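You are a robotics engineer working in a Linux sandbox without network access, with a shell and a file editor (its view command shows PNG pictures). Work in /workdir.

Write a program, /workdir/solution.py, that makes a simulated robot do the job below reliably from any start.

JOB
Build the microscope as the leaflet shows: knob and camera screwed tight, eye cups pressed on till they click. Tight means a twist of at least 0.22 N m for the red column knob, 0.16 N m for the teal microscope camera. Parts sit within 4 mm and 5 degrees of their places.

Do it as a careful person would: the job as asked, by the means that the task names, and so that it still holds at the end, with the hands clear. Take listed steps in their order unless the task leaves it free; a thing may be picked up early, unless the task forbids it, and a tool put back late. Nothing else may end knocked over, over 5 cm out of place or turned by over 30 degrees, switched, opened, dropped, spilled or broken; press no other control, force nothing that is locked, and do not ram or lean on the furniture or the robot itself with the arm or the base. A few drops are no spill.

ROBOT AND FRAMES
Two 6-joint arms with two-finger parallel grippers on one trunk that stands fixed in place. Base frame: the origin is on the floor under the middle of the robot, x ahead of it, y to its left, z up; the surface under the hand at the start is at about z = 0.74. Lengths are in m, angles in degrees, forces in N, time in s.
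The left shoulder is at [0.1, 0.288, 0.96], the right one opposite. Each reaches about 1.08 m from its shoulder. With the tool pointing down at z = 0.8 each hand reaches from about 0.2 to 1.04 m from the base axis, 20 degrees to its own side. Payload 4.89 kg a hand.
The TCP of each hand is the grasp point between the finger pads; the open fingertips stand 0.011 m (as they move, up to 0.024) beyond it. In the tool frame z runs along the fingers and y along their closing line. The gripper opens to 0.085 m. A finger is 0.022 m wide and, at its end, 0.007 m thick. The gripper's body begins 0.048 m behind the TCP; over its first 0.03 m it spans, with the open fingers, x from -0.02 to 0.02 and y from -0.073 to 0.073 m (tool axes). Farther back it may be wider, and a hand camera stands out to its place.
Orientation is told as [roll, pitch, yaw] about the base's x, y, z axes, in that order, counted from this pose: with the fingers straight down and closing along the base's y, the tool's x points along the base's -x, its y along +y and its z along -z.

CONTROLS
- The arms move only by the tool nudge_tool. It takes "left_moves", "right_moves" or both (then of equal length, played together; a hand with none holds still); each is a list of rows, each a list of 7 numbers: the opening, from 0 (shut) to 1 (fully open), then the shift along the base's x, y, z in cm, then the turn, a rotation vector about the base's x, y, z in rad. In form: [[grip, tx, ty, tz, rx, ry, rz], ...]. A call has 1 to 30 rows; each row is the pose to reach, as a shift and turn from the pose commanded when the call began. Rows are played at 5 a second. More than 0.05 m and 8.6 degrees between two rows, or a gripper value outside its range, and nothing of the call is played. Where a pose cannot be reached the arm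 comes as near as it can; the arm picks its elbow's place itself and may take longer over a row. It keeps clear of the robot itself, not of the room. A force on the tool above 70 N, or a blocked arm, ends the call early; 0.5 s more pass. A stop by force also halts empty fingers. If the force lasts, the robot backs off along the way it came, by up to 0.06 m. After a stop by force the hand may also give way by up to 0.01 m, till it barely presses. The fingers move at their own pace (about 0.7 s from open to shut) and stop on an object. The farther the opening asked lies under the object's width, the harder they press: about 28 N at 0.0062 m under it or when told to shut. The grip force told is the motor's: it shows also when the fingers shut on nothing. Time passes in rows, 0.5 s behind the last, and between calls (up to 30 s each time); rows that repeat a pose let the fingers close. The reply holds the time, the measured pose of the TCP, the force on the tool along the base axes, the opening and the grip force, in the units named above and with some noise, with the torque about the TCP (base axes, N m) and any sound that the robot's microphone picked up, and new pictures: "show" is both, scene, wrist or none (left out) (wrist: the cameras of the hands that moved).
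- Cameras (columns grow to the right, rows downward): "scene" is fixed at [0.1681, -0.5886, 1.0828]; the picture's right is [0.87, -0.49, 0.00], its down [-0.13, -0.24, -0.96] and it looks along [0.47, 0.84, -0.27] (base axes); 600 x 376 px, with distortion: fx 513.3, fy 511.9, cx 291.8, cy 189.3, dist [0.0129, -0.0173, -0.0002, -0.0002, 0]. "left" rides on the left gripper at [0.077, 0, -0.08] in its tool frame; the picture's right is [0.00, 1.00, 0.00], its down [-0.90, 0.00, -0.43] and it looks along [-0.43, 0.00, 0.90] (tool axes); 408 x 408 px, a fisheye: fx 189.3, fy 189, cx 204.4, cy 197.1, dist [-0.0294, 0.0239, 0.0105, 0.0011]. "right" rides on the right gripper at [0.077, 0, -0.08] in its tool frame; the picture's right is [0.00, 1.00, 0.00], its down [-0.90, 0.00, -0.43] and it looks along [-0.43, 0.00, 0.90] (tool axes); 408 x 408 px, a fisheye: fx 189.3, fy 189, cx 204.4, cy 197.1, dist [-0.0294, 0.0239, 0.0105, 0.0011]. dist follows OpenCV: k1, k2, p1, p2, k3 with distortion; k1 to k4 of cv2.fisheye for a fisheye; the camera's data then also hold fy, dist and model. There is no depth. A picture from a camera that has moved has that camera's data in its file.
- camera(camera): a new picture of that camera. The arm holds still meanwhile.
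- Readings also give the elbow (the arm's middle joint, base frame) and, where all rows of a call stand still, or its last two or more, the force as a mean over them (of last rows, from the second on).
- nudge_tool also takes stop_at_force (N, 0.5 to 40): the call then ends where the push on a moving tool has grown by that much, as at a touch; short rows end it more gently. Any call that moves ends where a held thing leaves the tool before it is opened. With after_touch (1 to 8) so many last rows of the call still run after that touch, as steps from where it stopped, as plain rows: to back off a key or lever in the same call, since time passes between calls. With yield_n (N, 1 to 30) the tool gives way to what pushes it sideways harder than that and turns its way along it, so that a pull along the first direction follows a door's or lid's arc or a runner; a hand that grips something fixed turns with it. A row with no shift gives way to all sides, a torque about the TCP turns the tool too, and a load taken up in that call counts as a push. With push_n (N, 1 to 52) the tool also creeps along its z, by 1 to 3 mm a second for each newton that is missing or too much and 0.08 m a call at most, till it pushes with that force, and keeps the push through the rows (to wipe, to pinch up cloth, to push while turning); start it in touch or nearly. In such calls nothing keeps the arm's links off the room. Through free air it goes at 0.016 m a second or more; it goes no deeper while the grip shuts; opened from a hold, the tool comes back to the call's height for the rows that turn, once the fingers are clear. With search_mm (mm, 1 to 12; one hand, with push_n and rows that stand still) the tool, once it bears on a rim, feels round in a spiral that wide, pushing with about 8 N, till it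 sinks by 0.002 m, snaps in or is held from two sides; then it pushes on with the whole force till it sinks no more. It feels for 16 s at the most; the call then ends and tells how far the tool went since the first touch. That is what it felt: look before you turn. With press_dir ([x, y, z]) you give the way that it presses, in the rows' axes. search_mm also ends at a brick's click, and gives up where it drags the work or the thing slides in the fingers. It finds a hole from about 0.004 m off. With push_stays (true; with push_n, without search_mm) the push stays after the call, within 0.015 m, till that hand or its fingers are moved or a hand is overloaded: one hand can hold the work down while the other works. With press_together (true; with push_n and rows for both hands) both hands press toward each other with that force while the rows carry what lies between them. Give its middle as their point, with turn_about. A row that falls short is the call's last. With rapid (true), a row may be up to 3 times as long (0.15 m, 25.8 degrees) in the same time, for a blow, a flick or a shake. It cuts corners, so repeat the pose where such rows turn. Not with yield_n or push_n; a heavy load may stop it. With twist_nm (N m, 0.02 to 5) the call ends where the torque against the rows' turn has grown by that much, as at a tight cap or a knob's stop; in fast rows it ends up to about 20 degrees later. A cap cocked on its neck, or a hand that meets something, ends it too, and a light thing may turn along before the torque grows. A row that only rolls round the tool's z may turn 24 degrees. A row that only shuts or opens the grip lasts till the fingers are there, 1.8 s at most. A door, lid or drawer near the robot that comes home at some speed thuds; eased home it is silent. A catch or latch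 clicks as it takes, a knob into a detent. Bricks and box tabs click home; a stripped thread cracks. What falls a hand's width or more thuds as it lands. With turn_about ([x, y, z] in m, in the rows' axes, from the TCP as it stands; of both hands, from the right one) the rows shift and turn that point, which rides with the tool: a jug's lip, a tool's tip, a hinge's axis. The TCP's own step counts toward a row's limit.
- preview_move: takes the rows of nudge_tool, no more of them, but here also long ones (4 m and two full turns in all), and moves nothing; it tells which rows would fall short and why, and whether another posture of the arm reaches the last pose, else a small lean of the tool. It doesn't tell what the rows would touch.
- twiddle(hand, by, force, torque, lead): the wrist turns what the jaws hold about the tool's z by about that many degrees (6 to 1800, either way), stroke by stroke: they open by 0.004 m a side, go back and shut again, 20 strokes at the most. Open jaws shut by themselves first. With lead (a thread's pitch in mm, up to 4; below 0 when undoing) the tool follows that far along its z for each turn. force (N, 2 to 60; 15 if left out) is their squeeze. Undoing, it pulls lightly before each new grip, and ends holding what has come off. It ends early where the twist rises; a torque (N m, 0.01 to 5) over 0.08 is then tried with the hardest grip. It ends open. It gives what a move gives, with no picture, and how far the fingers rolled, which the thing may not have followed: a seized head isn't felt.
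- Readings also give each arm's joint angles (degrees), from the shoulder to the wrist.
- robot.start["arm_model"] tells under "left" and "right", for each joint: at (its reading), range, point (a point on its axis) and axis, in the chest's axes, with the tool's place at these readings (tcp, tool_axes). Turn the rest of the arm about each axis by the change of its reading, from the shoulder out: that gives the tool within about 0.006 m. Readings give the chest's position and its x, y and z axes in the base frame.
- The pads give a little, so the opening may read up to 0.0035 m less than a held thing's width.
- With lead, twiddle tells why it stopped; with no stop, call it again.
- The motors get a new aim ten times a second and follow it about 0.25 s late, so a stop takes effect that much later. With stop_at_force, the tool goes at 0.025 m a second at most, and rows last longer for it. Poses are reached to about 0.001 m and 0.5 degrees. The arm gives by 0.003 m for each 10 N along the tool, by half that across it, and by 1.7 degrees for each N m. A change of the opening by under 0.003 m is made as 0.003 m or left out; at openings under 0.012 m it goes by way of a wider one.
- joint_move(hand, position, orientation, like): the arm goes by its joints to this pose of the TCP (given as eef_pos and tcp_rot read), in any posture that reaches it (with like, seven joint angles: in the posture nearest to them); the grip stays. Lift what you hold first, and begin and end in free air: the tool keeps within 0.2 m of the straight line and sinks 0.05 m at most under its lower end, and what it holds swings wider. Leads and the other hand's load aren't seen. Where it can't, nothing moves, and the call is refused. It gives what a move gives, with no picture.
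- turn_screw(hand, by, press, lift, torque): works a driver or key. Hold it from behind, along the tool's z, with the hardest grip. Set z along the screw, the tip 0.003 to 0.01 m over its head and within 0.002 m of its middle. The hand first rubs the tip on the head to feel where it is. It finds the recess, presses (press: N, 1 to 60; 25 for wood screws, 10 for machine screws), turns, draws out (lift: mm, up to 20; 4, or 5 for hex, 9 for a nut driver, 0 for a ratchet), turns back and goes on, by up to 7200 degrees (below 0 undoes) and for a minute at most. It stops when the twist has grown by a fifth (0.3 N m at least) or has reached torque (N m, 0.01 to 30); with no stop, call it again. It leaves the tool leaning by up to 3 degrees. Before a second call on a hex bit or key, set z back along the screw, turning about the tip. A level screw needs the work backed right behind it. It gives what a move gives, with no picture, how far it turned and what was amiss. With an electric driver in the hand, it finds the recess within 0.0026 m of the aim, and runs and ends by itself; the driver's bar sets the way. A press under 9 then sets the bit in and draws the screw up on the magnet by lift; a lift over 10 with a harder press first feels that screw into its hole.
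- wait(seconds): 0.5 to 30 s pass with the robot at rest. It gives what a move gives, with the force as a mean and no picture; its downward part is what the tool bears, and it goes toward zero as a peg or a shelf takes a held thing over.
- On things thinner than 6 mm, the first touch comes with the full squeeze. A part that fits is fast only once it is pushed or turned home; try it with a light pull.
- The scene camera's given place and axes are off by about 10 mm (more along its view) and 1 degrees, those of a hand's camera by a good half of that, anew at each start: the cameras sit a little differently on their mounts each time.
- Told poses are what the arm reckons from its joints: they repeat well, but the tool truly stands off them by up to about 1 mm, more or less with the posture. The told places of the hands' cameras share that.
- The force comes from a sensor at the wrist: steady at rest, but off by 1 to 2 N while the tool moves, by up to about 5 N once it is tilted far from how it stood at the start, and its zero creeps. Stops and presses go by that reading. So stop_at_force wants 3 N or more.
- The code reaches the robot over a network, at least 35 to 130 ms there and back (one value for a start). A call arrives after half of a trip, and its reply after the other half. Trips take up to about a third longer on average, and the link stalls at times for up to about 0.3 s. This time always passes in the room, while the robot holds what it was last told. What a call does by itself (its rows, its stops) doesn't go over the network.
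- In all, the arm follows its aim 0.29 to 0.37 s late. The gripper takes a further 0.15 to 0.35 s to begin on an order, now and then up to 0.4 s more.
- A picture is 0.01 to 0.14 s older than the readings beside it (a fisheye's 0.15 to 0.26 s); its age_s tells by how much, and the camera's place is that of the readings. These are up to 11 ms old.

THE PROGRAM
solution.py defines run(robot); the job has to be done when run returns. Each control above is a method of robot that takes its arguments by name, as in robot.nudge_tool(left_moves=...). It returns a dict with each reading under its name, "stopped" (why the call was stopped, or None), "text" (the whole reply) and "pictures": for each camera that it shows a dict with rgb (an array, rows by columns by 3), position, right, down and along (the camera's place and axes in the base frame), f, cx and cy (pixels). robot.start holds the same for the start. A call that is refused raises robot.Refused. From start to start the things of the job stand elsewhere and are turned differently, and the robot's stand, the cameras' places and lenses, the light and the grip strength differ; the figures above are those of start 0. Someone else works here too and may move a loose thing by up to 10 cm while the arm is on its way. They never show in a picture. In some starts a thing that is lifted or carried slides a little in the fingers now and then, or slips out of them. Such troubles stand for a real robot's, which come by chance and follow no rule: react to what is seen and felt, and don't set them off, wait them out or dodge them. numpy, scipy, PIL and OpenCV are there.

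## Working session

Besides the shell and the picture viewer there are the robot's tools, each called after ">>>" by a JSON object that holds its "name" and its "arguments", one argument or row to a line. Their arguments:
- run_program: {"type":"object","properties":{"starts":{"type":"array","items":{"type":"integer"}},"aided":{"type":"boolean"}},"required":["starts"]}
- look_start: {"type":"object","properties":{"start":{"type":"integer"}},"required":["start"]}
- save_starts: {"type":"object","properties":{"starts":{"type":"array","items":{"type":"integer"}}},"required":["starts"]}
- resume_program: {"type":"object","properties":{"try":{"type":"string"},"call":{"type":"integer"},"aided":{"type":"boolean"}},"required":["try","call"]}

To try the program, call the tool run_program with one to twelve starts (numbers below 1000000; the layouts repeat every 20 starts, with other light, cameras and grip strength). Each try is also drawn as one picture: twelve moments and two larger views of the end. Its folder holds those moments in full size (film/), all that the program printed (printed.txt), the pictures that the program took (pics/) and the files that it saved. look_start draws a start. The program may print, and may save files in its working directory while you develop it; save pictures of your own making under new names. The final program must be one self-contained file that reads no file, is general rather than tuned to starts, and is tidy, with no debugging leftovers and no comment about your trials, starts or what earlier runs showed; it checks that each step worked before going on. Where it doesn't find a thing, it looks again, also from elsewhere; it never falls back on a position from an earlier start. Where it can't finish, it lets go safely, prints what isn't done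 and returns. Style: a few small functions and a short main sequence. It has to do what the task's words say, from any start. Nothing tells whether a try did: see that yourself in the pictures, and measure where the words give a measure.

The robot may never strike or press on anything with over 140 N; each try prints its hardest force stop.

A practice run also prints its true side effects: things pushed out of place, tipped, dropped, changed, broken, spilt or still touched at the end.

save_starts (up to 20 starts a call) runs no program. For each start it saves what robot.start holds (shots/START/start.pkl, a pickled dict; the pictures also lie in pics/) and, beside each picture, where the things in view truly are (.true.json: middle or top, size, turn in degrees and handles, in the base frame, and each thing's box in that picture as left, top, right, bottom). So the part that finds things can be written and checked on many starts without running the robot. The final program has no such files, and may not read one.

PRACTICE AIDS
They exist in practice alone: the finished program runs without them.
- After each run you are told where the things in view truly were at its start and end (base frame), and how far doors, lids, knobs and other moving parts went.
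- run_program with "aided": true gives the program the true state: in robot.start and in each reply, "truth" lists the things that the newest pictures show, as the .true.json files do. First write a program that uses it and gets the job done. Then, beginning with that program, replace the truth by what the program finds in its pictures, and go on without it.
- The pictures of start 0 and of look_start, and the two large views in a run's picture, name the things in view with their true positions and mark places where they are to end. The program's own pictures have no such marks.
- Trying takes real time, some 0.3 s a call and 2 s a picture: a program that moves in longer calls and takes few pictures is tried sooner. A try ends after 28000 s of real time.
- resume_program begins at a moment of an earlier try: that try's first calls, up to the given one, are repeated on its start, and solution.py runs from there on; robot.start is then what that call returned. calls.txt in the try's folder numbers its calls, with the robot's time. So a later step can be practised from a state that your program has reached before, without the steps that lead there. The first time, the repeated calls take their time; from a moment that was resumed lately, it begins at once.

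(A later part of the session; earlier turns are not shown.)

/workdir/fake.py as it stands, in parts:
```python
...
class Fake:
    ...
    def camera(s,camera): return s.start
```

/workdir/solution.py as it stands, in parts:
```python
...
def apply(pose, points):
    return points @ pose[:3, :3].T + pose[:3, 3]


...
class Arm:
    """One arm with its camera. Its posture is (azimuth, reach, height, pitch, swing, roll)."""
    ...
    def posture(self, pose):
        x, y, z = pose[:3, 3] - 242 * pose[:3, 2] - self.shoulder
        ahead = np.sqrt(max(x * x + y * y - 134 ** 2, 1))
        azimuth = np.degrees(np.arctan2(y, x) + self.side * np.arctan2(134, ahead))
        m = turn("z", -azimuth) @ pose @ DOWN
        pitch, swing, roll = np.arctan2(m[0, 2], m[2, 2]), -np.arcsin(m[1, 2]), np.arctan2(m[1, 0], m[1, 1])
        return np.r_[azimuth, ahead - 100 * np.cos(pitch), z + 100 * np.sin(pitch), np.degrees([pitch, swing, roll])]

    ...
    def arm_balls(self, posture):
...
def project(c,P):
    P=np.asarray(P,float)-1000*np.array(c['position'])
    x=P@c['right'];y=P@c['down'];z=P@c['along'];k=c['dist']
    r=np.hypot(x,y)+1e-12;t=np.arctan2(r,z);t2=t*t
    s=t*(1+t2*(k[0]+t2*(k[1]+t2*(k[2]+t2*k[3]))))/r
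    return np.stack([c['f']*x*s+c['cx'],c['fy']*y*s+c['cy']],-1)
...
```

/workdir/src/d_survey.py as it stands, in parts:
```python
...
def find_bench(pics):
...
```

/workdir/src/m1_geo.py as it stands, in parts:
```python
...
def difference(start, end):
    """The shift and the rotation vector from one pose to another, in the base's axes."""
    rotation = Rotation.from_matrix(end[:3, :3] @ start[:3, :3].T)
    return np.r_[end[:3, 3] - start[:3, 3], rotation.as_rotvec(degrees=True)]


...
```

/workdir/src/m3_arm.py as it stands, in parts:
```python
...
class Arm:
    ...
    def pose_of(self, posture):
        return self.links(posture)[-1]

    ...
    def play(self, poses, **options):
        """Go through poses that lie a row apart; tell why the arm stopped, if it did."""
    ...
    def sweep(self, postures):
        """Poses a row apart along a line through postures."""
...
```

>>> {"name": "run_program", "arguments": {
  "starts": [100,102,106,107,108,110,111,112,113,119]
}}

```text
start 100: the program ran to its end; ended at 50 s after 26 calls; force stops 0; side effects: none; picture: runs/007_start100/film.png
truly, at the start (base frame, m): microscope base middle [0.675, 0.242, 0.84], turned -90.0 degrees; white heat pad middle [0.78, 0.055, 0.744], turned -96.0 degrees; blue board holder middle [0.551, 0.409, 0.746], turned -31.0 degrees; beige jaw middle [0.743, 0.645, 0.752], turned 121.0 degrees; beige jaw middle [0.542, 0.534, 0.752], turned -46.0 degrees; long spacer middle [0.668, -0.056, 0.76], turned -36.0 degrees; ring light middle [0.717, 0.558, 0.754], turned -84.0 degrees; focus arm middle [0.727, 0.408, 0.765], turned -73.0 degrees; short spacer middle [0.598, 0.11, 0.751], turned 127.0 degrees; zoom body middle [0.688, 0.044, 0.782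], turned -125.0 degrees; binocular head middle [0.859, -0.09, 0.77], turned 105.0 degrees; eyepiece middle [0.83, 0.282, 0.764], turned 171.0 degrees; eyepiece middle [0.758, -0.045, 0.764], turned 26.0 degrees; camera adapter middle [0.506, -0.09, 0.761], turned 7.0 degrees; red column knob middle [0.528, 0.032, 0.748], turned -89.0 degrees; rubber eye cup middle [0.6, -0.168, 0.747], turned 172.0 degrees
truly, at the end (base frame, m): microscope base middle [0.675, 0.242, 0.84], turned -90.0 degrees; white heat pad middle [0.78, 0.055, 0.744], turned -96.0 degrees; blue board holder middle [0.551, 0.409, 0.746], turned -31.0 degrees; beige jaw middle [0.743, 0.645, 0.752], turned 121.0 degrees; beige jaw middle [0.542, 0.534, 0.752], turned -46.0 degrees; long spacer middle [0.668, -0.056, 0.76], turned -36.0 degrees; ring light middle [0.717, 0.558, 0.754], turned -84.0 degrees; focus arm middle [0.727, 0.408, 0.765], turned -73.0 degrees; short spacer middle [0.598, 0.11, 0.751], turned 127.0 degrees; zoom body middle [0.688, 0.044, 0.782], turned -125.0 degrees; binocular head middle [0.859, -0.09, 0.77], turned 105.0 degrees; eyepiece middle [0.83, 0.282, 0.764], turned 171.0 degrees; eyepiece middle [0.758, -0.045, 0.764], turned 26.0 degrees; camera adapter middle [0.506, -0.09, 0.761], turned 7.0 degrees; red column knob middle [0.528, 0.032, 0.748], turned -89.0 degrees; rubber eye cup middle [0.6, -0.168, 0.747], turned 172.0 degrees

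start 102: the program ran to its end; ended at 49 s after 26 calls; force stops 0; side effects: none; picture: runs/007_start102/film.png
truly, at the start (base frame, m): microscope base middle [0.719, 0.249, 0.84], turned -95.0 degrees; white heat pad middle [0.859, 0.079, 0.744], turned 35.0 degrees; blue board holder middle [0.624, 0.533, 0.746], turned 49.0 degrees; beige jaw middle [0.723, 0.561, 0.752], turned -178.0 degrees; beige jaw middle [0.617, 0.638, 0.752], turned -178.0 degrees; long spacer middle [0.578, 0.406, 0.76], turned 53.0 degrees; ring light middle [0.844, 0.564, 0.754], turned 179.0 degrees; focus arm middle [0.738, 0.408, 0.765], turned -87.0 degrees; short spacer middle [0.589, 0.112, 0.751], turned -134.0 degrees; zoom body middle [0.582, 0.024, 0.782], turned 173.0 degrees; binocular head middle [0.947, -0.124, 0.77], turned 41.0 degrees; eyepiece middle [0.683, -0.044, 0.764], turned -142.0 degrees; eyepiece middle [0.557, -0.121, 0.764], turned -119.0 degrees; camera adapter middle [0.761, 0.047, 0.761], turned 1.0 degrees; red column knob middle [0.83, -0.148, 0.748], turned -158.0 degrees; rubber eye cup middle [0.542, 0.18, 0.747], turned 119.0 degrees
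truly, at the end (base frame, m): microscope base middle [0.719, 0.249, 0.84], turned -95.0 degrees; white heat pad middle [0.859, 0.079, 0.744], turned 35.0 degrees; blue board holder middle [0.624, 0.533, 0.746], turned 49.0 degrees; beige jaw middle [0.723, 0.561, 0.752], turned -178.0 degrees; beige jaw middle [0.617, 0.638, 0.752], turned -178.0 degrees; long spacer middle [0.578, 0.406, 0.76], turned 53.0 degrees; ring light middle [0.844, 0.564, 0.754], turned 179.0 degrees; focus arm middle [0.738, 0.408, 0.765], turned -87.0 degrees; short spacer middle [0.589, 0.112, 0.751], turned -134.0 degrees; zoom body middle [0.582, 0.024, 0.782], turned 173.0 degrees; binocular head middle [0.947, -0.124, 0.77], turned 41.0 degrees; eyepiece middle [0.683, -0.044, 0.764], turned -142.0 degrees; eyepiece middle [0.557, -0.121, 0.764], turned -119.0 degrees; camera adapter middle [0.761, 0.047, 0.761], turned 1.0 degrees; red column knob middle [0.83, -0.148, 0.748], turned -158.0 degrees; rubber eye cup middle [0.542, 0.18, 0.747], turned 119.0 degrees

start 106: the program ran to its end; ended at 50 s after 26 calls; force stops 0; side effects: none; picture: runs/007_start106/film.png
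truly, at the start (base frame, m): microscope base middle [0.708, 0.337, 0.84], turned -92.0 degrees; white heat pad middle [0.81, 0.126, 0.744], turned -86.0 degrees; blue board holder middle [0.609, 0.626, 0.746], turned -164.0 degrees; beige jaw middle [0.566, 0.728, 0.752], turned -95.0 degrees; beige jaw middle [0.497, 0.591, 0.752], turned -166.0 degrees; long spacer middle [0.729, 0.145, 0.76], turned -94.0 degrees; ring light middle [0.808, 0.677, 0.754], turned -177.0 degrees; focus arm middle [0.676, 0.511, 0.765], turned 99.0 degrees; short spacer middle [0.672, 0.038, 0.751], turned -89.0 degrees; zoom body middle [0.535, 0.41, 0.782], turned -80.0 degrees; binocular head middle [0.847, -0.017, 0.77], turned -76.0 degrees; eyepiece middle [0.646, 0.102, 0.764], turned 10.0 degrees; eyepiece middle [0.553, 0.1, 0.764], turned 58.0 degrees; camera adapter middle [0.497, 0.139, 0.761], turned 146.0 degrees; red column knob middle [0.732, 0.054, 0.748], turned 98.0 degrees; rubber eye cup middle [0.561, -0.084, 0.747], turned -101.0 degrees
truly, at the end (base frame, m): microscope base middle [0.708, 0.337, 0.84], turned -92.0 degrees; white heat pad middle [0.81, 0.126, 0.744], turned -86.0 degrees; blue board holder middle [0.609, 0.626, 0.746], turned -164.0 degrees; beige jaw middle [0.566, 0.728, 0.752], turned -95.0 degrees; beige jaw middle [0.497, 0.591, 0.752], turned -166.0 degrees; long spacer middle [0.729, 0.145, 0.76], turned -94.0 degrees; ring light middle [0.808, 0.677, 0.754], turned -177.0 degrees; focus arm middle [0.676, 0.511, 0.765], turned 99.0 degrees; short spacer middle [0.672, 0.038, 0.751], turned -89.0 degrees; zoom body middle [0.535, 0.41, 0.782], turned -80.0 degrees; binocular head middle [0.847, -0.017, 0.77], turned -76.0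 degrees; eyepiece middle [0.646, 0.102, 0.764], turned 10.0 degrees; eyepiece middle [0.553, 0.1, 0.764], turned 58.0 degrees; camera adapter middle [0.497, 0.139, 0.761], turned 146.0 degrees; red column knob middle [0.732, 0.054, 0.748], turned 98.0 degrees; rubber eye cup middle [0.561, -0.084, 0.747], turned -101.0 degrees

start 107: the program ran to its end; ended at 50 s after 26 calls; force stops 0; side effects: none; picture: runs/007_start107/film.png
truly, at the start (base frame, m): microscope base middle [0.806, 0.38, 0.84], turned -88.0 degrees; white heat pad middle [0.833, 0.128, 0.744], turned -94.0 degrees; blue board holder middle [0.598, 0.453, 0.746], turned -82.0 degrees; beige jaw middle [0.627, 0.627, 0.752], turned 173.0 degrees; beige jaw middle [0.634, 0.696, 0.752], turned -55.0 degrees; long spacer middle [0.708, 0.195, 0.76], turned -131.0 degrees; ring light middle [0.859, 0.689, 0.754], turned -152.0 degrees; focus arm middle [0.73, 0.54, 0.765], turned -94.0 degrees; short spacer middle [0.711, -0.067, 0.751], turned 77.0 degrees; zoom body middle [0.632, 0.311, 0.782], turned 63.0 degrees; binocular head middle [1.034, 0.03, 0.77], turned 157.0 degrees; eyepiece middle [0.744, 0.111, 0.764], turned 55.0 degrees; eyepiece middle [0.604, 0.136, 0.764], turned 167.0 degrees; camera adapter middle [0.931, 0.105, 0.761], turned 98.0 degrees; red column knob middle [0.78, -0.051, 0.748], turned 73.0 degrees; rubber eye cup middle [0.665, 0.097, 0.747], turned -35.0 degrees
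truly, at the end (base frame, m): microscope base middle [0.806, 0.38, 0.84], turned -88.0 degrees; white heat pad middle [0.833, 0.128, 0.744], turned -94.0 degrees; blue board holder middle [0.598, 0.453, 0.746], turned -82.0 degrees; beige jaw middle [0.627, 0.627, 0.752], turned 173.0 degrees; beige jaw middle [0.634, 0.696, 0.752], turned -55.0 degrees; long spacer middle [0.708, 0.195, 0.76], turned -131.0 degrees; ring light middle [0.859, 0.689, 0.754], turned -152.0 degrees; focus arm middle [0.73, 0.54, 0.765], turned -94.0 degrees; short spacer middle [0.711, -0.067, 0.751], turned 77.0 degrees; zoom body middle [0.632, 0.311, 0.782], turned 63.0 degrees; binocular head middle [1.034, 0.03, 0.77], turned 157.0 degrees; eyepiece middle [0.744, 0.111, 0.764], turned 55.0 degrees; eyepiece middle [0.604, 0.136, 0.764], turned 167.0 degrees; camera adapter middle [0.931, 0.105, 0.761], turned 98.0 degrees; red column knob middle [0.78, -0.051, 0.748], turned 73.0 degrees; rubber eye cup middle [0.665, 0.097, 0.747], turned -35.0 degrees
left [  36.  553.  288.   10.  -15. -122.] [-0.1  5.   0.   0.2 -0.4  0.2] None

start 108: the program ran to its end; ended at 50 s after 26 calls; force stops 0; side effects: none; picture: runs/007_start108/film.png
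truly, at the start (base frame, m): microscope base middle [0.724, 0.234, 0.84], turned -87.0 degrees; white heat pad middle [0.864, 0.063, 0.744], turned -93.0 degrees; blue board holder middle [0.641, 0.595, 0.746], turned 162.0 degrees; beige jaw middle [0.595, 0.383, 0.752], turned 8.0 degrees; beige jaw middle [0.571, 0.513, 0.752], turned 154.0 degrees; long spacer middle [0.57, 0.147, 0.76], turned 149.0 degrees; ring light middle [0.85, 0.593, 0.754], turned 42.0 degrees; focus arm middle [0.831, 0.384, 0.765], turned -86.0 degrees; short spacer middle [0.722, -0.163, 0.751], turned 162.0 degrees; zoom body middle [0.559, 0.028, 0.782], turned 165.0 degrees; binocular head middle [0.996, -0.058, 0.77], turned 166.0 degrees; eyepiece middle [0.698, -0.078, 0.764], turned 34.0 degrees; eyepiece middle [0.763, -0.047, 0.764], turned -92.0 degrees; camera adapter middle [0.658, 0.391, 0.761], turned -6.0 degrees; red column knob middle [0.853, -0.151, 0.748], turned 115.0 degrees; rubber eye cup middle [0.615, -0.118, 0.747], turned 100.0 degrees
truly, at the end (base frame, m): microscope base middle [0.724, 0.234, 0.84], turned -87.0 degrees; white heat pad middle [0.864, 0.063, 0.744], turned -93.0 degrees; blue board holder middle [0.641, 0.595, 0.746], turned 162.0 degrees; beige jaw middle [0.595, 0.383, 0.752], turned 8.0 degrees; beige jaw middle [0.571, 0.513, 0.752], turned 154.0 degrees; long spacer middle [0.57, 0.147, 0.76], turned 149.0 degrees; ring light middle [0.85, 0.593, 0.754], turned 42.0 degrees; focus arm middle [0.831, 0.384, 0.765], turned -86.0 degrees; short spacer middle [0.722, -0.163, 0.751], turned 162.0 degrees; zoom body middle [0.559, 0.028, 0.782], turned 165.0 degrees; binocular head middle [0.996, -0.058, 0.77], turned 166.0 degrees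; eyepiece middle [0.698, -0.078, 0.764], turned 34.0 degrees; eyepiece middle [0.763, -0.047, 0.764], turned -92.0 degrees; camera adapter middle [0.658, 0.391, 0.761], turned -6.0 degrees; red column knob middle [0.853, -0.151, 0.748], turned 115.0 degrees; rubber eye cup middle [0.615, -0.118, 0.747], turned 100.0 degrees

start 110: the program ran to its end; ended at 51 s after 26 calls; force stops 0; side effects: none; picture: runs/007_start110/film.png
truly, at the start (base frame, m): microscope base middle [0.666, 0.335, 0.84], turned -94.0 degrees; white heat pad middle [0.799, 0.124, 0.744], turned -69.0 degrees; blue board holder middle [0.517, 0.506, 0.746], turned -126.0 degrees; beige jaw middle [0.481, 0.713, 0.752], turned 66.0 degrees; beige jaw middle [0.594, 0.636, 0.752], turned 100.0 degrees; long spacer middle [0.564, 0.141, 0.76], turned 34.0 degrees; ring light middle [0.828, 0.67, 0.754], turned 88.0 degrees; focus arm middle [0.741, 0.529, 0.765], turned 135.0 degrees; short spacer middle [0.501, 0.208, 0.751], turned 159.0 degrees; zoom body middle [0.687, 0.128, 0.782], turned -7.0 degrees; binocular head middle [0.925, 0.035, 0.77], turned 109.0 degrees; eyepiece middle [0.691, -0.004, 0.764], turned -176.0 degrees; eyepiece middle [0.718, 0.054, 0.764], turned -111.0 degrees; camera adapter middle [0.485, 0.39, 0.761], turned 33.0 degrees; red column knob middle [0.48, 0.14, 0.748], turned 107.0 degrees; rubber eye cup middle [0.539, -0.009, 0.747], turned 41.0 degrees
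truly, at the end (base frame, m): microscope base middle [0.666, 0.335, 0.84], turned -94.0 degrees; white heat pad middle [0.799, 0.124, 0.744], turned -69.0 degrees; blue board holder middle [0.517, 0.506, 0.746], turned -126.0 degrees; beige jaw middle [0.481, 0.713, 0.752], turned 66.0 degrees; beige jaw middle [0.594, 0.636, 0.752], turned 100.0 degrees; long spacer middle [0.564, 0.141, 0.76], turned 34.0 degrees; ring light middle [0.828, 0.67, 0.754], turned 88.0 degrees; focus arm middle [0.741, 0.529, 0.765], turned 135.0 degrees; short spacer middle [0.501, 0.208, 0.751], turned 159.0 degrees; zoom body middle [0.687, 0.128, 0.782], turned -7.0 degrees; binocular head middle [0.925, 0.035, 0.77], turned 109.0 degrees; eyepiece middle [0.691, -0.004, 0.764], turned -176.0 degrees; eyepiece middle [0.718, 0.054, 0.764], turned -111.0 degrees; camera adapter middle [0.485, 0.39, 0.761], turned 33.0 degrees; red column knob middle [0.48, 0.14, 0.748], turned 107.0 degrees; rubber eye cup middle [0.539, -0.009, 0.747], turned 41.0 degrees

start 111: the program ran to its end; ended at 49 s after 26 calls; force stops 0; side effects: none; picture: runs/007_start111/film.png
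truly, at the start (base frame, m): microscope base middle [0.557, 0.348, 0.84], turned -92.0 degrees; white heat pad middle [0.723, 0.191, 0.744], turned -87.0 degrees; blue board holder middle [0.442, 0.546, 0.746], turned 97.0 degrees; beige jaw middle [0.425, 0.719, 0.752], turned -43.0 degrees; beige jaw middle [0.389, 0.434, 0.752], turned -168.0 degrees; long spacer middle [0.476, 0.163, 0.76], turned -153.0 degrees; ring light middle [0.571, 0.668, 0.754], turned 88.0 degrees; focus arm middle [0.578, 0.559, 0.765], turned -100.0 degrees; short spacer middle [0.388, 0.137, 0.751], turned 3.0 degrees; zoom body middle [0.613, 0.181, 0.782], turned -89.0 degrees; binocular head middle [0.788, 0.004, 0.77], turned -35.0 degrees; eyepiece middle [0.641, 0.081, 0.764], turned -30.0 degrees; eyepiece middle [0.534, 0.18, 0.764], turned -173.0 degrees; camera adapter middle [0.417, -0.012, 0.761], turned -86.0 degrees; red column knob middle [0.524, 0.007, 0.748], turned -174.0 degrees; rubber eye cup middle [0.377, 0.23, 0.747], turned -116.0 degrees
truly, at the end (base frame, m): microscope base middle [0.557, 0.348, 0.84], turned -92.0 degrees; white heat pad middle [0.723, 0.191, 0.744], turned -87.0 degrees; blue board holder middle [0.442, 0.546, 0.746], turned 97.0 degrees; beige jaw middle [0.425, 0.719, 0.752], turned -43.0 degrees; beige jaw middle [0.389, 0.434, 0.752], turned -168.0 degrees; long spacer middle [0.476, 0.163, 0.76], turned -153.0 degrees; ring light middle [0.571, 0.668, 0.754], turned 88.0 degrees; focus arm middle [0.578, 0.559, 0.765], turned -100.0 degrees; short spacer middle [0.388, 0.137, 0.751], turned 3.0 degrees; zoom body middle [0.613, 0.181, 0.782], turned -89.0 degrees; binocular head middle [0.788, 0.004, 0.77], turned -35.0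 degrees; eyepiece middle [0.641, 0.081, 0.764], turned -30.0 degrees; eyepiece middle [0.534, 0.18, 0.764], turned -173.0 degrees; camera adapter middle [0.417, -0.012, 0.761], turned -86.0 degrees; red column knob middle [0.524, 0.007, 0.748], turned -174.0 degrees; rubber eye cup middle [0.377, 0.23, 0.747], turned -116.0 degrees

start 112: the program ran to its end; ended at 47 s after 26 calls; force stops 0; side effects: none; picture: runs/007_start112/film.png
truly, at the start (base frame, m): microscope base middle [0.794, -0.388, 0.84], turned 45.0 degrees; white heat pad middle [0.686, -0.568, 0.744], turned 41.0 degrees; blue board holder middle [0.754, -0.159, 0.746], turned -169.0 degrees; beige jaw middle [0.816, -0.062, 0.752], turned -131.0 degrees; beige jaw middle [0.901, -0.013, 0.752], turned 137.0 degrees; long spacer middle [0.496, -0.526, 0.76], turned 153.0 degrees; ring light middle [1.037, -0.193, 0.754], turned 78.0 degrees; focus arm middle [0.887, -0.252, 0.765], turned -135.0 degrees; short spacer middle [0.397, -0.475, 0.751], turned 43.0 degrees; zoom body middle [0.608, -0.53, 0.782], turned -141.0 degrees; binocular head middle [0.647, -0.735, 0.77], turned 166.0 degrees; eyepiece middle [0.67, -0.219, 0.764], turned 82.0 degrees; eyepiece middle [0.579, -0.369, 0.764], turned 15.0 degrees; camera adapter middle [0.504, -0.439, 0.761], turned -122.0 degrees; red column knob middle [0.618, -0.257, 0.748], turned 97.0 degrees; rubber eye cup middle [0.457, -0.592, 0.747], turned 0.0 degrees
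truly, at the end (base frame, m): microscope base middle [0.794, -0.388, 0.84], turned 45.0 degrees; white heat pad middle [0.686, -0.568, 0.744], turned 41.0 degrees; blue board holder middle [0.754, -0.159, 0.746], turned -169.0 degrees; beige jaw middle [0.816, -0.062, 0.752], turned -131.0 degrees; beige jaw middle [0.901, -0.013, 0.752], turned 137.0 degrees; long spacer middle [0.496, -0.526, 0.76], turned 153.0 degrees; ring light middle [1.037, -0.193, 0.754], turned 78.0 degrees; focus arm middle [0.887, -0.252, 0.765], turned -135.0 degrees; short spacer middle [0.397, -0.475, 0.751], turned 43.0 degrees; zoom body middle [0.608, -0.53, 0.782], turned -141.0 degrees; binocular head middle [0.647, -0.735, 0.77], turned 166.0 degrees; eyepiece middle [0.67, -0.219, 0.764], turned 82.0 degrees; eyepiece middle [0.579, -0.369, 0.764], turned 15.0 degrees; camera adapter middle [0.504, -0.439, 0.761], turned -122.0 degrees; red column knob middle [0.618, -0.257, 0.748], turned 97.0 degrees; rubber eye cup middle [0.457, -0.592, 0.747], turned 0.0 degrees
left [ 10. 300. 430.   0.   0.   0.] [-4.350e+01  2.303e+02  2.470e+01  6.000e-01  1.000e-01  6.000e+00] stopped in row 8 (left hand): the arm was blocked; the commanded pose is now the measured one
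left [-37. 771. 227. -22.  -2.  -5.] [ 209.3 -369.  -118.4   -6.7  -20.3  -43.2] stopped in row 3 (left hand): the arm was blocked; the commanded pose is now the measured one
left [ -14.  572.  291.   12.  -13. -129.] [-65.2  44.9  11.7 -13.3   7.4 -19.9] stopped in row 9 (left hand): the arm was blocked (forearm on something outside); the commanded pose is now the measured one

start 113: the program ran to its end; ended at 50 s after 26 calls; force stops 0; side effects: none; picture: runs/007_start113/film.png
truly, at the start (base frame, m): microscope base middle [0.449, 0.257, 0.84], turned 93.0 degrees; white heat pad middle [0.534, 0.064, 0.744], turned -7.0 degrees; blue board holder middle [0.307, 0.429, 0.746], turned 69.0 degrees; beige jaw middle [0.281, 0.583, 0.752], turned 63.0 degrees; beige jaw middle [0.379, 0.544, 0.752], turned 23.0 degrees; long spacer middle [0.276, 0.197, 0.76], turned 108.0 degrees; ring light middle [0.505, 0.567, 0.754], turned -176.0 degrees; focus arm middle [0.48, 0.405, 0.765], turned -88.0 degrees; short spacer middle [0.244, -0.044, 0.751], turned 58.0 degrees; zoom body middle [0.32, 0.017, 0.782], turned -86.0 degrees; binocular head middle [0.612, -0.072, 0.77], turned 24.0 degrees; eyepiece middle [0.345, 0.093, 0.764], turned 38.0 degrees; eyepiece middle [0.516, -0.038, 0.764], turned -72.0 degrees; camera adapter middle [0.46, -0.174, 0.761], turned 24.0 degrees; red column knob middle [0.319, -0.19, 0.748], turned 92.0 degrees; rubber eye cup middle [0.219, 0.101, 0.747], turned 87.0 degrees
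truly, at the end (base frame, m): microscope base middle [0.449, 0.257, 0.84], turned 93.0 degrees; white heat pad middle [0.534, 0.064, 0.744], turned -7.0 degrees; blue board holder middle [0.307, 0.429, 0.746], turned 69.0 degrees; beige jaw middle [0.281, 0.583, 0.752], turned 63.0 degrees; beige jaw middle [0.379, 0.544, 0.752], turned 23.0 degrees; long spacer middle [0.276, 0.197, 0.76], turned 108.0 degrees; ring light middle [0.505, 0.567, 0.754], turned -176.0 degrees; focus arm middle [0.48, 0.405, 0.765], turned -88.0 degrees; short spacer middle [0.244, -0.044, 0.751], turned 58.0 degrees; zoom body middle [0.32, 0.017, 0.782], turned -86.0 degrees; binocular head middle [0.612, -0.072, 0.77], turned 24.0 degrees; eyepiece middle [0.345, 0.093, 0.764], turned 38.0 degrees; eyepiece middle [0.516, -0.038, 0.764], turned -72.0 degrees; camera adapter middle [0.46, -0.174, 0.761], turned 24.0 degrees; red column knob middle [0.319, -0.19, 0.748], turned 92.0 degrees; rubber eye cup middle [0.219, 0.101, 0.747], turned 87.0 degrees

start 119: the program ran to its end; ended at 53 s after 26 calls; force stops 0; side effects: none; picture: runs/007_start119/film.png
truly, at the start (base frame, m): microscope base middle [0.766, 0.245, 0.84], turned -94.0 degrees; white heat pad middle [1.034, -0.012, 0.744], turned -75.0 degrees; blue board holder middle [0.578, 0.39, 0.746], turned 116.0 degrees; beige jaw middle [0.631, 0.547, 0.752], turned 36.0 degrees; beige jaw middle [0.623, 0.279, 0.752], turned -8.0 degrees; long spacer middle [0.54, 0.224, 0.76], turned -45.0 degrees; ring light middle [0.81, 0.55, 0.754], turned -21.0 degrees; focus arm middle [0.737, 0.393, 0.765], turned -89.0 degrees; short spacer middle [0.639, -0.102, 0.751], turned -83.0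 degrees; zoom body middle [0.69, 0.059, 0.782], turned -111.0 degrees; binocular head middle [0.811, -0.058, 0.77], turned 85.0 degrees; eyepiece middle [0.825, -0.169, 0.764], turned 61.0 degrees; eyepiece middle [0.695, -0.1, 0.764], turned 63.0 degrees; camera adapter middle [0.603, 0.215, 0.761], turned -18.0 degrees; red column knob middle [0.608, 0.134, 0.748], turned -7.0 degrees; rubber eye cup middle [0.833, 0.045, 0.747], turned 47.0 degrees
truly, at the end (base frame, m): microscope base middle [0.766, 0.245, 0.84], turned -94.0 degrees; white heat pad middle [1.034, -0.012, 0.744], turned -75.0 degrees; blue board holder middle [0.578, 0.39, 0.746], turned 116.0 degrees; beige jaw middle [0.631, 0.547, 0.752], turned 36.0 degrees; beige jaw middle [0.623, 0.279, 0.752], turned -8.0 degrees; long spacer middle [0.54, 0.224, 0.76], turned -45.0 degrees; ring light middle [0.81, 0.55, 0.754], turned -21.0 degrees; focus arm middle [0.737, 0.393, 0.765], turned -89.0 degrees; short spacer middle [0.639, -0.102, 0.751], turned -83.0 degrees; zoom body middle [0.69, 0.059, 0.782], turned -111.0 degrees; binocular head middle [0.811, -0.058, 0.77], turned 85.0 degrees; eyepiece middle [0.825, -0.169, 0.764], turned 61.0 degrees; eyepiece middle [0.695, -0.1, 0.764], turned 63.0 degrees; camera adapter middle [0.603, 0.215, 0.761], turned -18.0 degrees; red column knob middle [0.608, 0.134, 0.748], turned -7.0 degrees; rubber eye cup middle [0.833, 0.045, 0.747], turned 47.0 degrees
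```

```bash
ls /workdir/runs
```

```text
002_start12
004_start118
005_start118
006_start118
007_start100
007_start102
007_start106
007_start107
007_start108
007_start110
007_start111
007_start112
007_start113
007_start119
```

View /workdir/runs/007_start112/film.png

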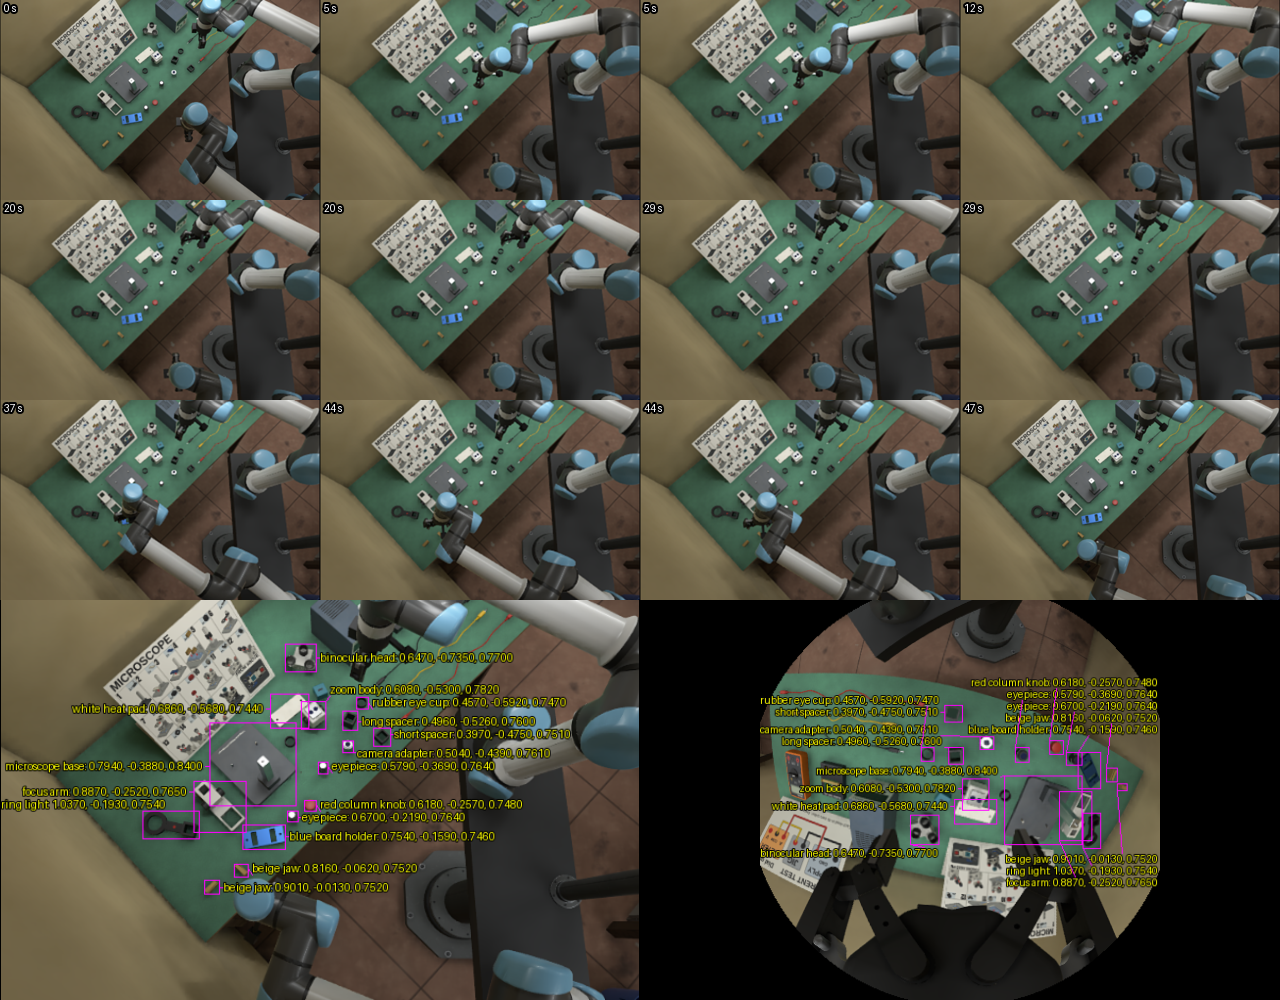

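```bash
cd /workdir; cat > g.py <<'EOF'
import numpy as np,cv2,pickle
def grid(ims,k):
    ims=list(ims)
    while len(ims)%k: ims.append(np.zeros_like(ims[0]))
    return np.vstack([np.hstack(ims[i:i+k]) for i in range(0,len(ims),k)])
def br(rgb,g=1.4): return np.ascontiguousarray((255*(rgb[:,:,::-1]/255.)**(1/g)).astype(np.uint8))
EOF
python3 -c "
from g import *
d=pickle.load(open('runs/007_start112/shots.pkl','rb'))
S=d['shots']
cv2.imwrite('v/t.png',grid([br(S[i]['rgb']) for i in (0,1,2,3,5,7,8,9,10,11,12,13)],4))
for s in S: print(s['hand'],s['tool'][:3,3].round())
"; ls -la --time-style=full-iso runs/007_start*/shots.pkl
```

```text
left [ 470.  -64. 1106.]
right [ 383. -524. 1037.]
right [ 606. -333. 1000.]
right [ 710. -527. 1000.]
right [ 516. -423. 1000.]
right [ 619. -617. 1000.]
right [ 426. -512.  999.]
right [ 530. -707. 1001.]
left [ 527.  101. 1118.]
left [ 669. -147. 1000.]
left [ 738. -111. 1001.]
left [690. -24. 999.]
left [ 790.  -78. 1000.]
left [683.  45. 988.]
-rw-r--r-- 1 agent agent 7000735 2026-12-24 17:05:39.422963893 +0000 runs/007_start100/shots.pkl
-rw-r--r-- 1 agent agent 7000735 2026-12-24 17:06:43.782963893 +0000 runs/007_start102/shots.pkl
-rw-r--r-- 1 agent agent 7000735 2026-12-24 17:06:43.346963893 +0000 runs/007_start106/shots.pkl
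-rw-r--r-- 1 agent agent 7000735 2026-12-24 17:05:36.550963893 +0000 runs/007_start107/shots.pkl
-rw-r--r-- 1 agent agent 7000735 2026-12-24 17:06:14.254963893 +0000 runs/007_start108/shots.pkl
-rw-r--r-- 1 agent agent 7000735 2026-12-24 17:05:42.214963893 +0000 runs/007_start110/shots.pkl
-rw-r--r-- 1 agent agent 7000735 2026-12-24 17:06:08.818963893 +0000 runs/007_start111/shots.pkl
-rw-r--r-- 1 agent agent 7000735 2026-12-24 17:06:13.582963893 +0000 runs/007_start112/shots.pkl
-rw-r--r-- 1 agent agent 7000735 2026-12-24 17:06:10.666963893 +0000 runs/007_start113/shots.pkl
-rw-r--r-- 1 agent agent 7000735 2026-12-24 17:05:39.258963893 +0000 runs/007_start119/shots.pkl
```

View /workdir/v/t.png

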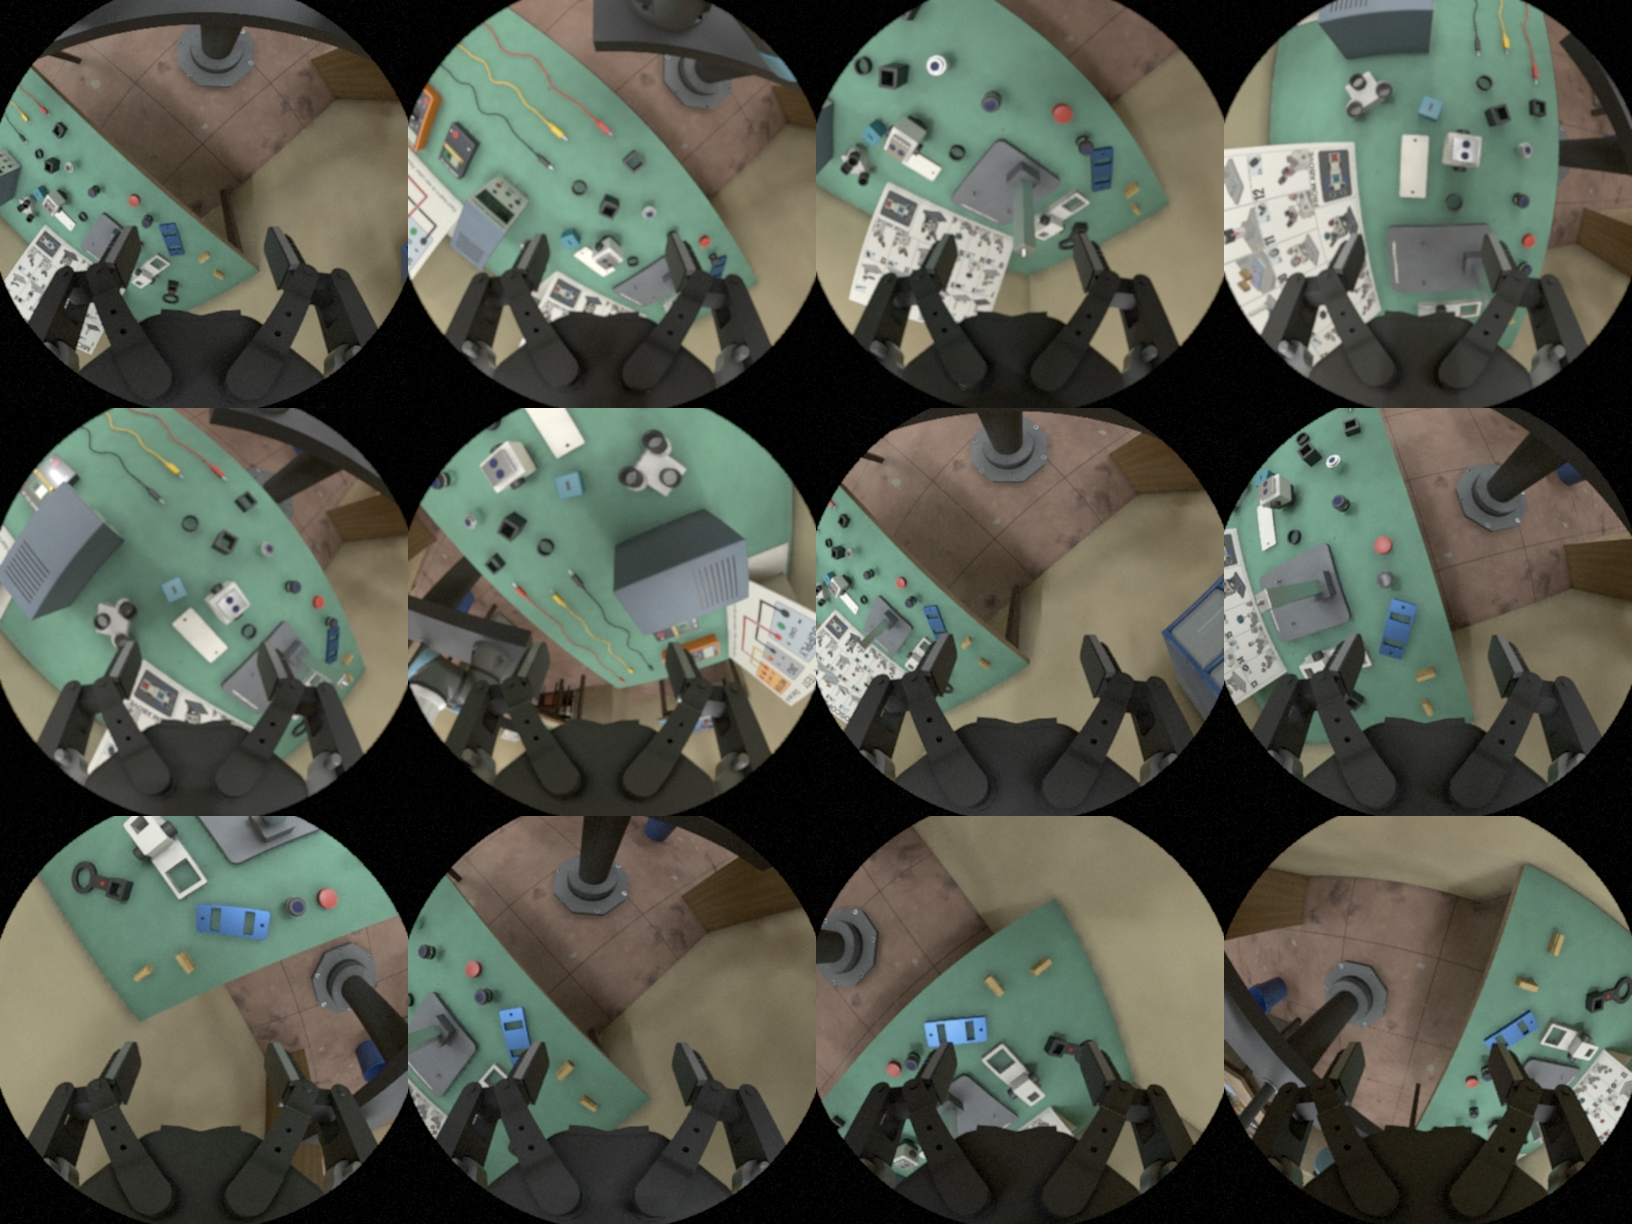

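```bash
cd /workdir; export OMP_NUM_THREADS=1; cat > wall.py <<'EOF'
from g import *
import solution as s
ims=[]
for n in (112,100,107,110,113):
    d=pickle.load(open(f'runs/007_start{n}/shots.pkl','rb'));B=d['bench']
    g=np.stack(np.meshgrid(np.arange(-900,800,5.),[0.],np.arange(700,-500,-5.),indexing='ij'),-1)[:,0].transpose(1,0,2)
    for i in ((0,8,10,12,13) if n==112 else (0,9,10,12,13)):
        c=d['shots'][i];uv=s.project(c,s.apply(B,g)).astype(np.float32)
        im=cv2.remap(br(c['rgb']),uv[...,0],uv[...,1],cv2.INTER_LINEAR);im[::20,::4]=(0,255,255);im[::4,::20]=(0,255,255);im[140,:]=(0,0,255);im[:,180]=(0,0,255);ims.append(im)
cv2.imwrite('v/t.png',grid(ims,5))
d=pickle.load(open(f'runs/007_start112/shots.pkl','rb'));B=np.linalg.inv(d['bench'])
class R: start=None
a=s.Arm(R,'left')
for i in (8,9,13):
    T=d['shots'][i]['tool'];q=a.posture(T);b=a.arm_balls(q);print(q.round());print(np.c_[s.apply(B,b[:,:3]),b[:,3]][[0,7,8,12,17,18,21,23]].round())
EOF
python3 wall.py
```

```text
[-20. 444. 398.  -1.  -0.  22.]
[[-731. -511.  220.   62.]
 [-683. -489.  642.   62.]
 [-741. -364.  642.   48.]
 [-583. -291.  631.   48.]
 [-385. -201.  618.   48.]
 [-389. -192.  618.   48.]
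 [-329. -323.  618.   48.]
 [-284. -302.  619.   46.]]
[-31. 754. 291.  10. -11.  58.]
[[-754. -519.  220.   62.]
 [-394. -426.  427.   62.]
 [-429. -293.  427.   48.]
 [-264. -250.  464.   48.]
 [ -58. -197.  511.   48.]
 [ -61. -188.  511.   48.]
 [ -25. -327.  511.   48.]
 [  23. -315.  503.   46.]]
[ -20.  634.  278.    5.   -2. -101.]
[[-729. -510.  220.   62.]
 [-505. -404.  565.   62.]
 [-564. -279.  565.   48.]
 [-409. -206.  535.   48.]
 [-215. -114.  498.   48.]
 [-219. -105.  498.   48.]
 [-158. -236.  498.   48.]
 [-113. -214.  494.   46.]]
```

View /workdir/v/t.png

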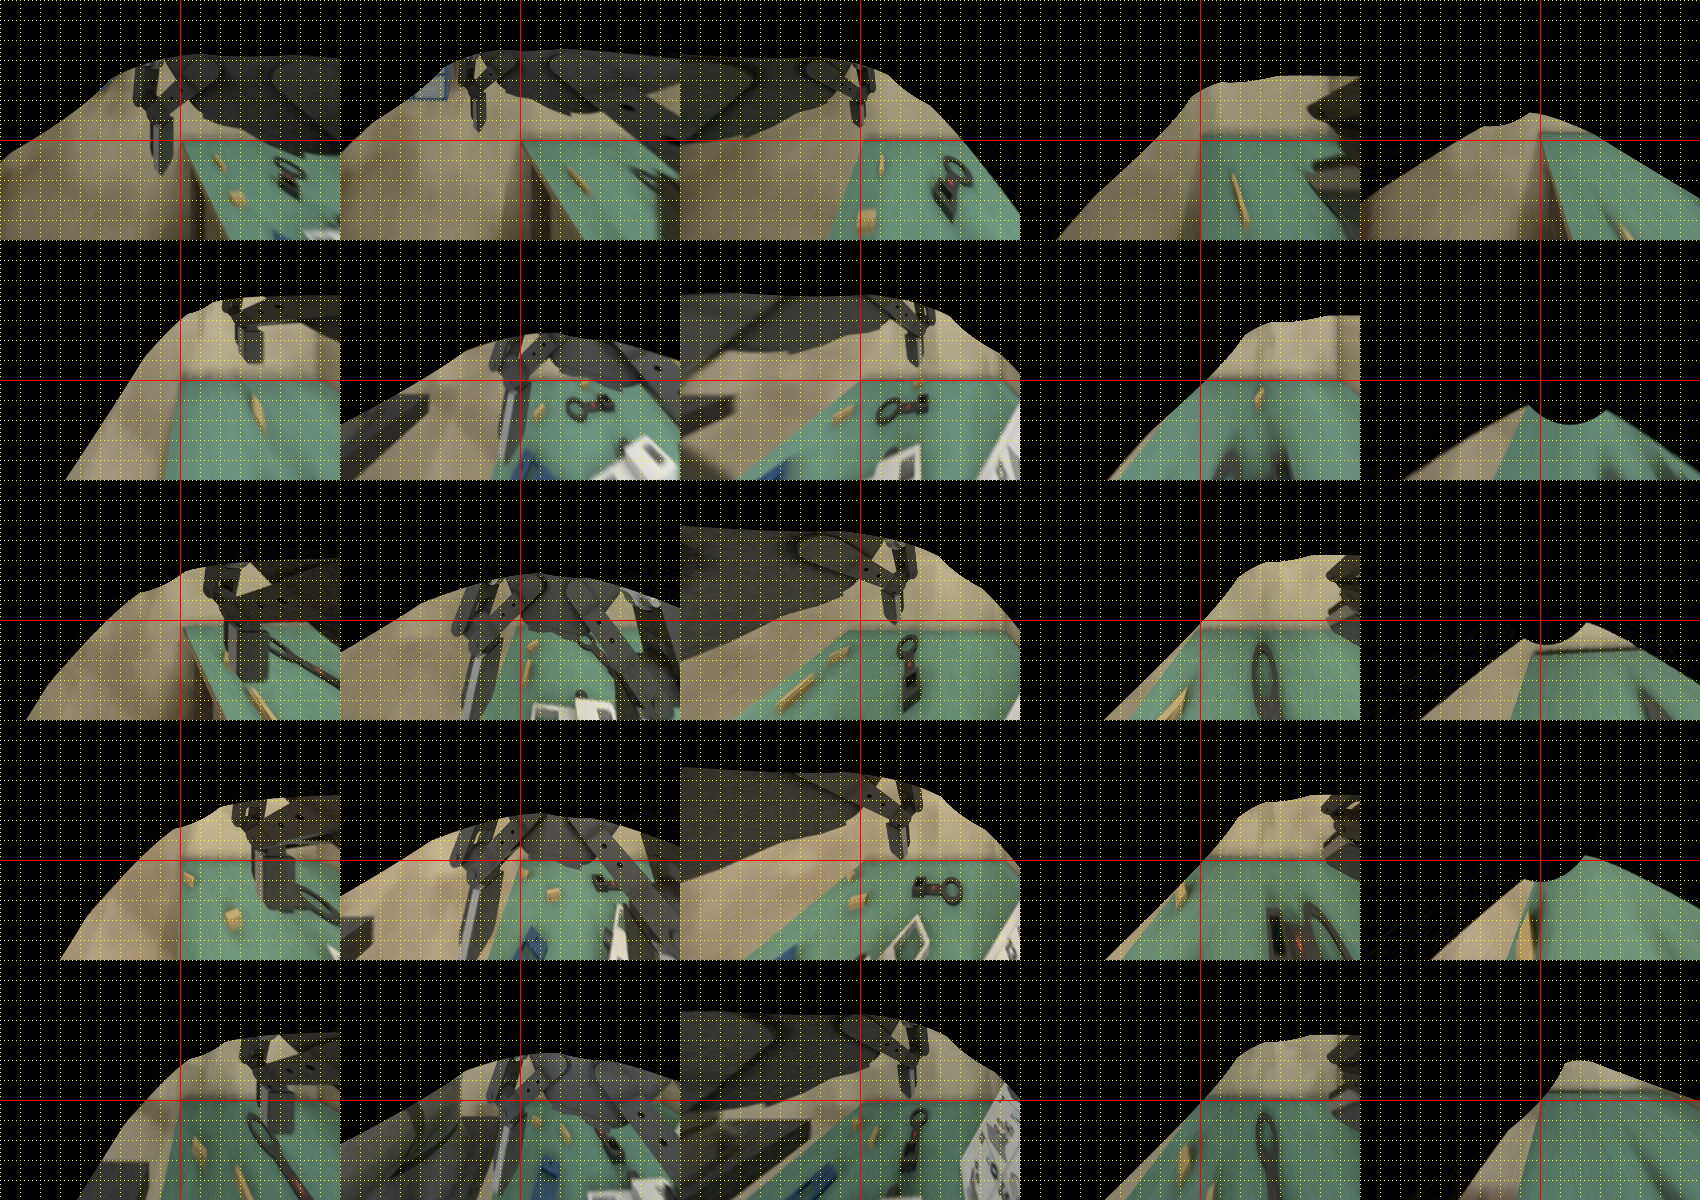

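```bash
cd /workdir; sed -n '1,/^LEANS/p' src/d_survey.py > src/d_common.py; cat > src/d_room.py <<'EOF'
def run(robot):
    arms=[Arm(robot,n) for n in('left','right')]
    bench=find_bench([robot.start['pictures'][n] for n in('left','right')]);binv=inv(bench)
    def go(arm,q):
        arm.play(arm.sweep([arm.posture(arm.pose),q])+[arm.pose_of(q)]*2)
        e=difference(arm.pose,arm.pose_of(q))
        if arm.reply['stopped'] or np.abs(e).max()>2:print(arm.name,q.round(),e.round(1),arm.reply['stopped'])
    shots=[];arm=arms[1]
    yaw=np.degrees(np.arctan2(bench[1,0],bench[0,0]))
    for az,r,h,p,s,roll in ((-5,450,400,-20,60,-90),(-5,300,450,20,60,-90),(0,600,350,-10,60,-90),(0,400,380,-70,0,0)):
        go(arm,np.array([az,r,h,p,s,roll],float))
        c=robot.camera(camera=arm.name)
        shots.append(dict(c['pictures'][arm.name],hand=arm.name,tool=arm.pose,width=85))
    arm=arms[0];go(arms[1],np.array([-30,350,430,0,0,0.]));az0=-45 if yaw<-20 else -25
    for az,r,h,p,s,roll in ((0,500,400,0,0,0),(0,500,400,0,60,-90),(0,400,450,30,60,-90),(-10,620,350,30,55,-90)):
        go(arm,np.array([az0+az,r,h,p,s,roll],float))
        c=robot.camera(camera=arm.name)
        shots.append(dict(c['pictures'][arm.name],hand=arm.name,tool=arm.pose,width=85))
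    pickle.dump(dict(shots=shots,bench=bench),open('shots.pkl','wb'))
EOF
cat src/m1_geo.py src/m3_arm.py src/d_common.py src/d_room.py > solution.py; cd v; python3 -c "
import sys;sys.path.insert(0,'/workdir')
import solution,fake,pickle,numpy as np
for n in (7,12,4):
    f=fake.Fake(n);solution.run(f);d=pickle.load(open('shots.pkl','rb'));B=np.linalg.inv(d['bench'])
    for s in d['shots']: print(n,s['tool'][:3,3].round(),(B@s['tool'])[:3,3].round(),(B@s['tool'])[:3,2].round(2),(B@s['tool'])[:3,0].round(2))
"
```

```text
7 [ 673. -129. 1280.] [ 133. -903.  540.] [ 0.24  0.85 -0.47] [-0.25  0.52  0.81]
7 [ 441. -108. 1262.] [ -99. -884.  522.] [-0.1   0.88 -0.47] [0.34 0.47 0.81]
7 [ 779.  -76. 1208.] [ 239. -850.  468.] [ 0.08  0.87 -0.49] [-0.15  0.5   0.85]
7 [ 722. -286. 1351.] [  183. -1060.   611.] [ 0.94  0.01 -0.34] [-0.34 -0.   -0.94]
7 [ 547.   45. 1118.] [   6. -730.  378.] [ 0.  0. -1.] [-0.91  0.42  0.  ]
7 [ 636.  235. 1239.] [  94. -540.  499.] [ 0.36  0.79 -0.5 ] [0.21 0.45 0.87]
7 [ 478.  308. 1255.] [ -64. -467.  515.] [ 0.13  0.89 -0.43] [0.6  0.27 0.75]
7 [ 619.  107. 1140.] [  78. -668.  400.] [ 0.23  0.84 -0.5 ] [0.66 0.24 0.71]
12 [ 673. -129. 1280.] [  32. -357.  540.] [-0.41  0.78 -0.47] [-0.55  0.2   0.81]
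12 [ 441. -108. 1262.] [-149. -504.  522.] [-0.68  0.56 -0.47] [-0.09  0.57  0.81]
12 [ 779.  -76. 1208.] [  71. -246.  468.] [-0.54  0.68 -0.49] [-0.46  0.25  0.85]
12 [ 722. -286. 1351.] [ 176. -436.  611.] [ 0.67  0.65 -0.34] [-0.25 -0.24 -0.94]
12 [ 390.  -99. 1118.] [-193. -533.  378.] [ 0.  0. -1.] [-1.    0.01  0.  ]
12 [ 538.   49. 1239.] [-189. -324.  499.] [ 0.01  0.87 -0.5 ] [0.01 0.5  0.87]
12 [ 415.  172. 1255.] [-363. -321.  515.] [-0.24  0.87 -0.43] [0.44 0.49 0.75]
12 [ 478.  -65. 1140.] [-153. -447.  400.] [-0.13  0.86 -0.5 ] [0.51 0.49 0.71]
4 [ 673. -129. 1280.] [ 328. -944.  540.] [ 0.25  0.85 -0.47] [-0.25  0.52  0.81]
4 [ 441. -108. 1262.] [  96. -923.  522.] [-0.09  0.88 -0.47] [0.34 0.47 0.81]
4 [ 779.  -76. 1208.] [ 434. -891.  468.] [ 0.09  0.87 -0.49] [-0.15  0.5   0.85]
4 [ 722. -286. 1351.] [  377. -1101.   611.] [ 0.94 -0.   -0.34] [-0.34  0.   -0.94]
4 [ 547.   45. 1118.] [ 202. -770.  378.] [ 0.  0. -1.] [-0.91  0.42  0.  ]
4 [ 636.  235. 1239.] [ 291. -580.  499.] [ 0.37  0.78 -0.5 ] [0.21 0.45 0.87]
4 [ 478.  308. 1255.] [ 133. -507.  515.] [ 0.14  0.89 -0.43] [0.6  0.27 0.75]
4 [ 619.  107. 1140.] [ 274. -708.  400.] [ 0.23  0.84 -0.5 ] [0.66 0.23 0.71]
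```

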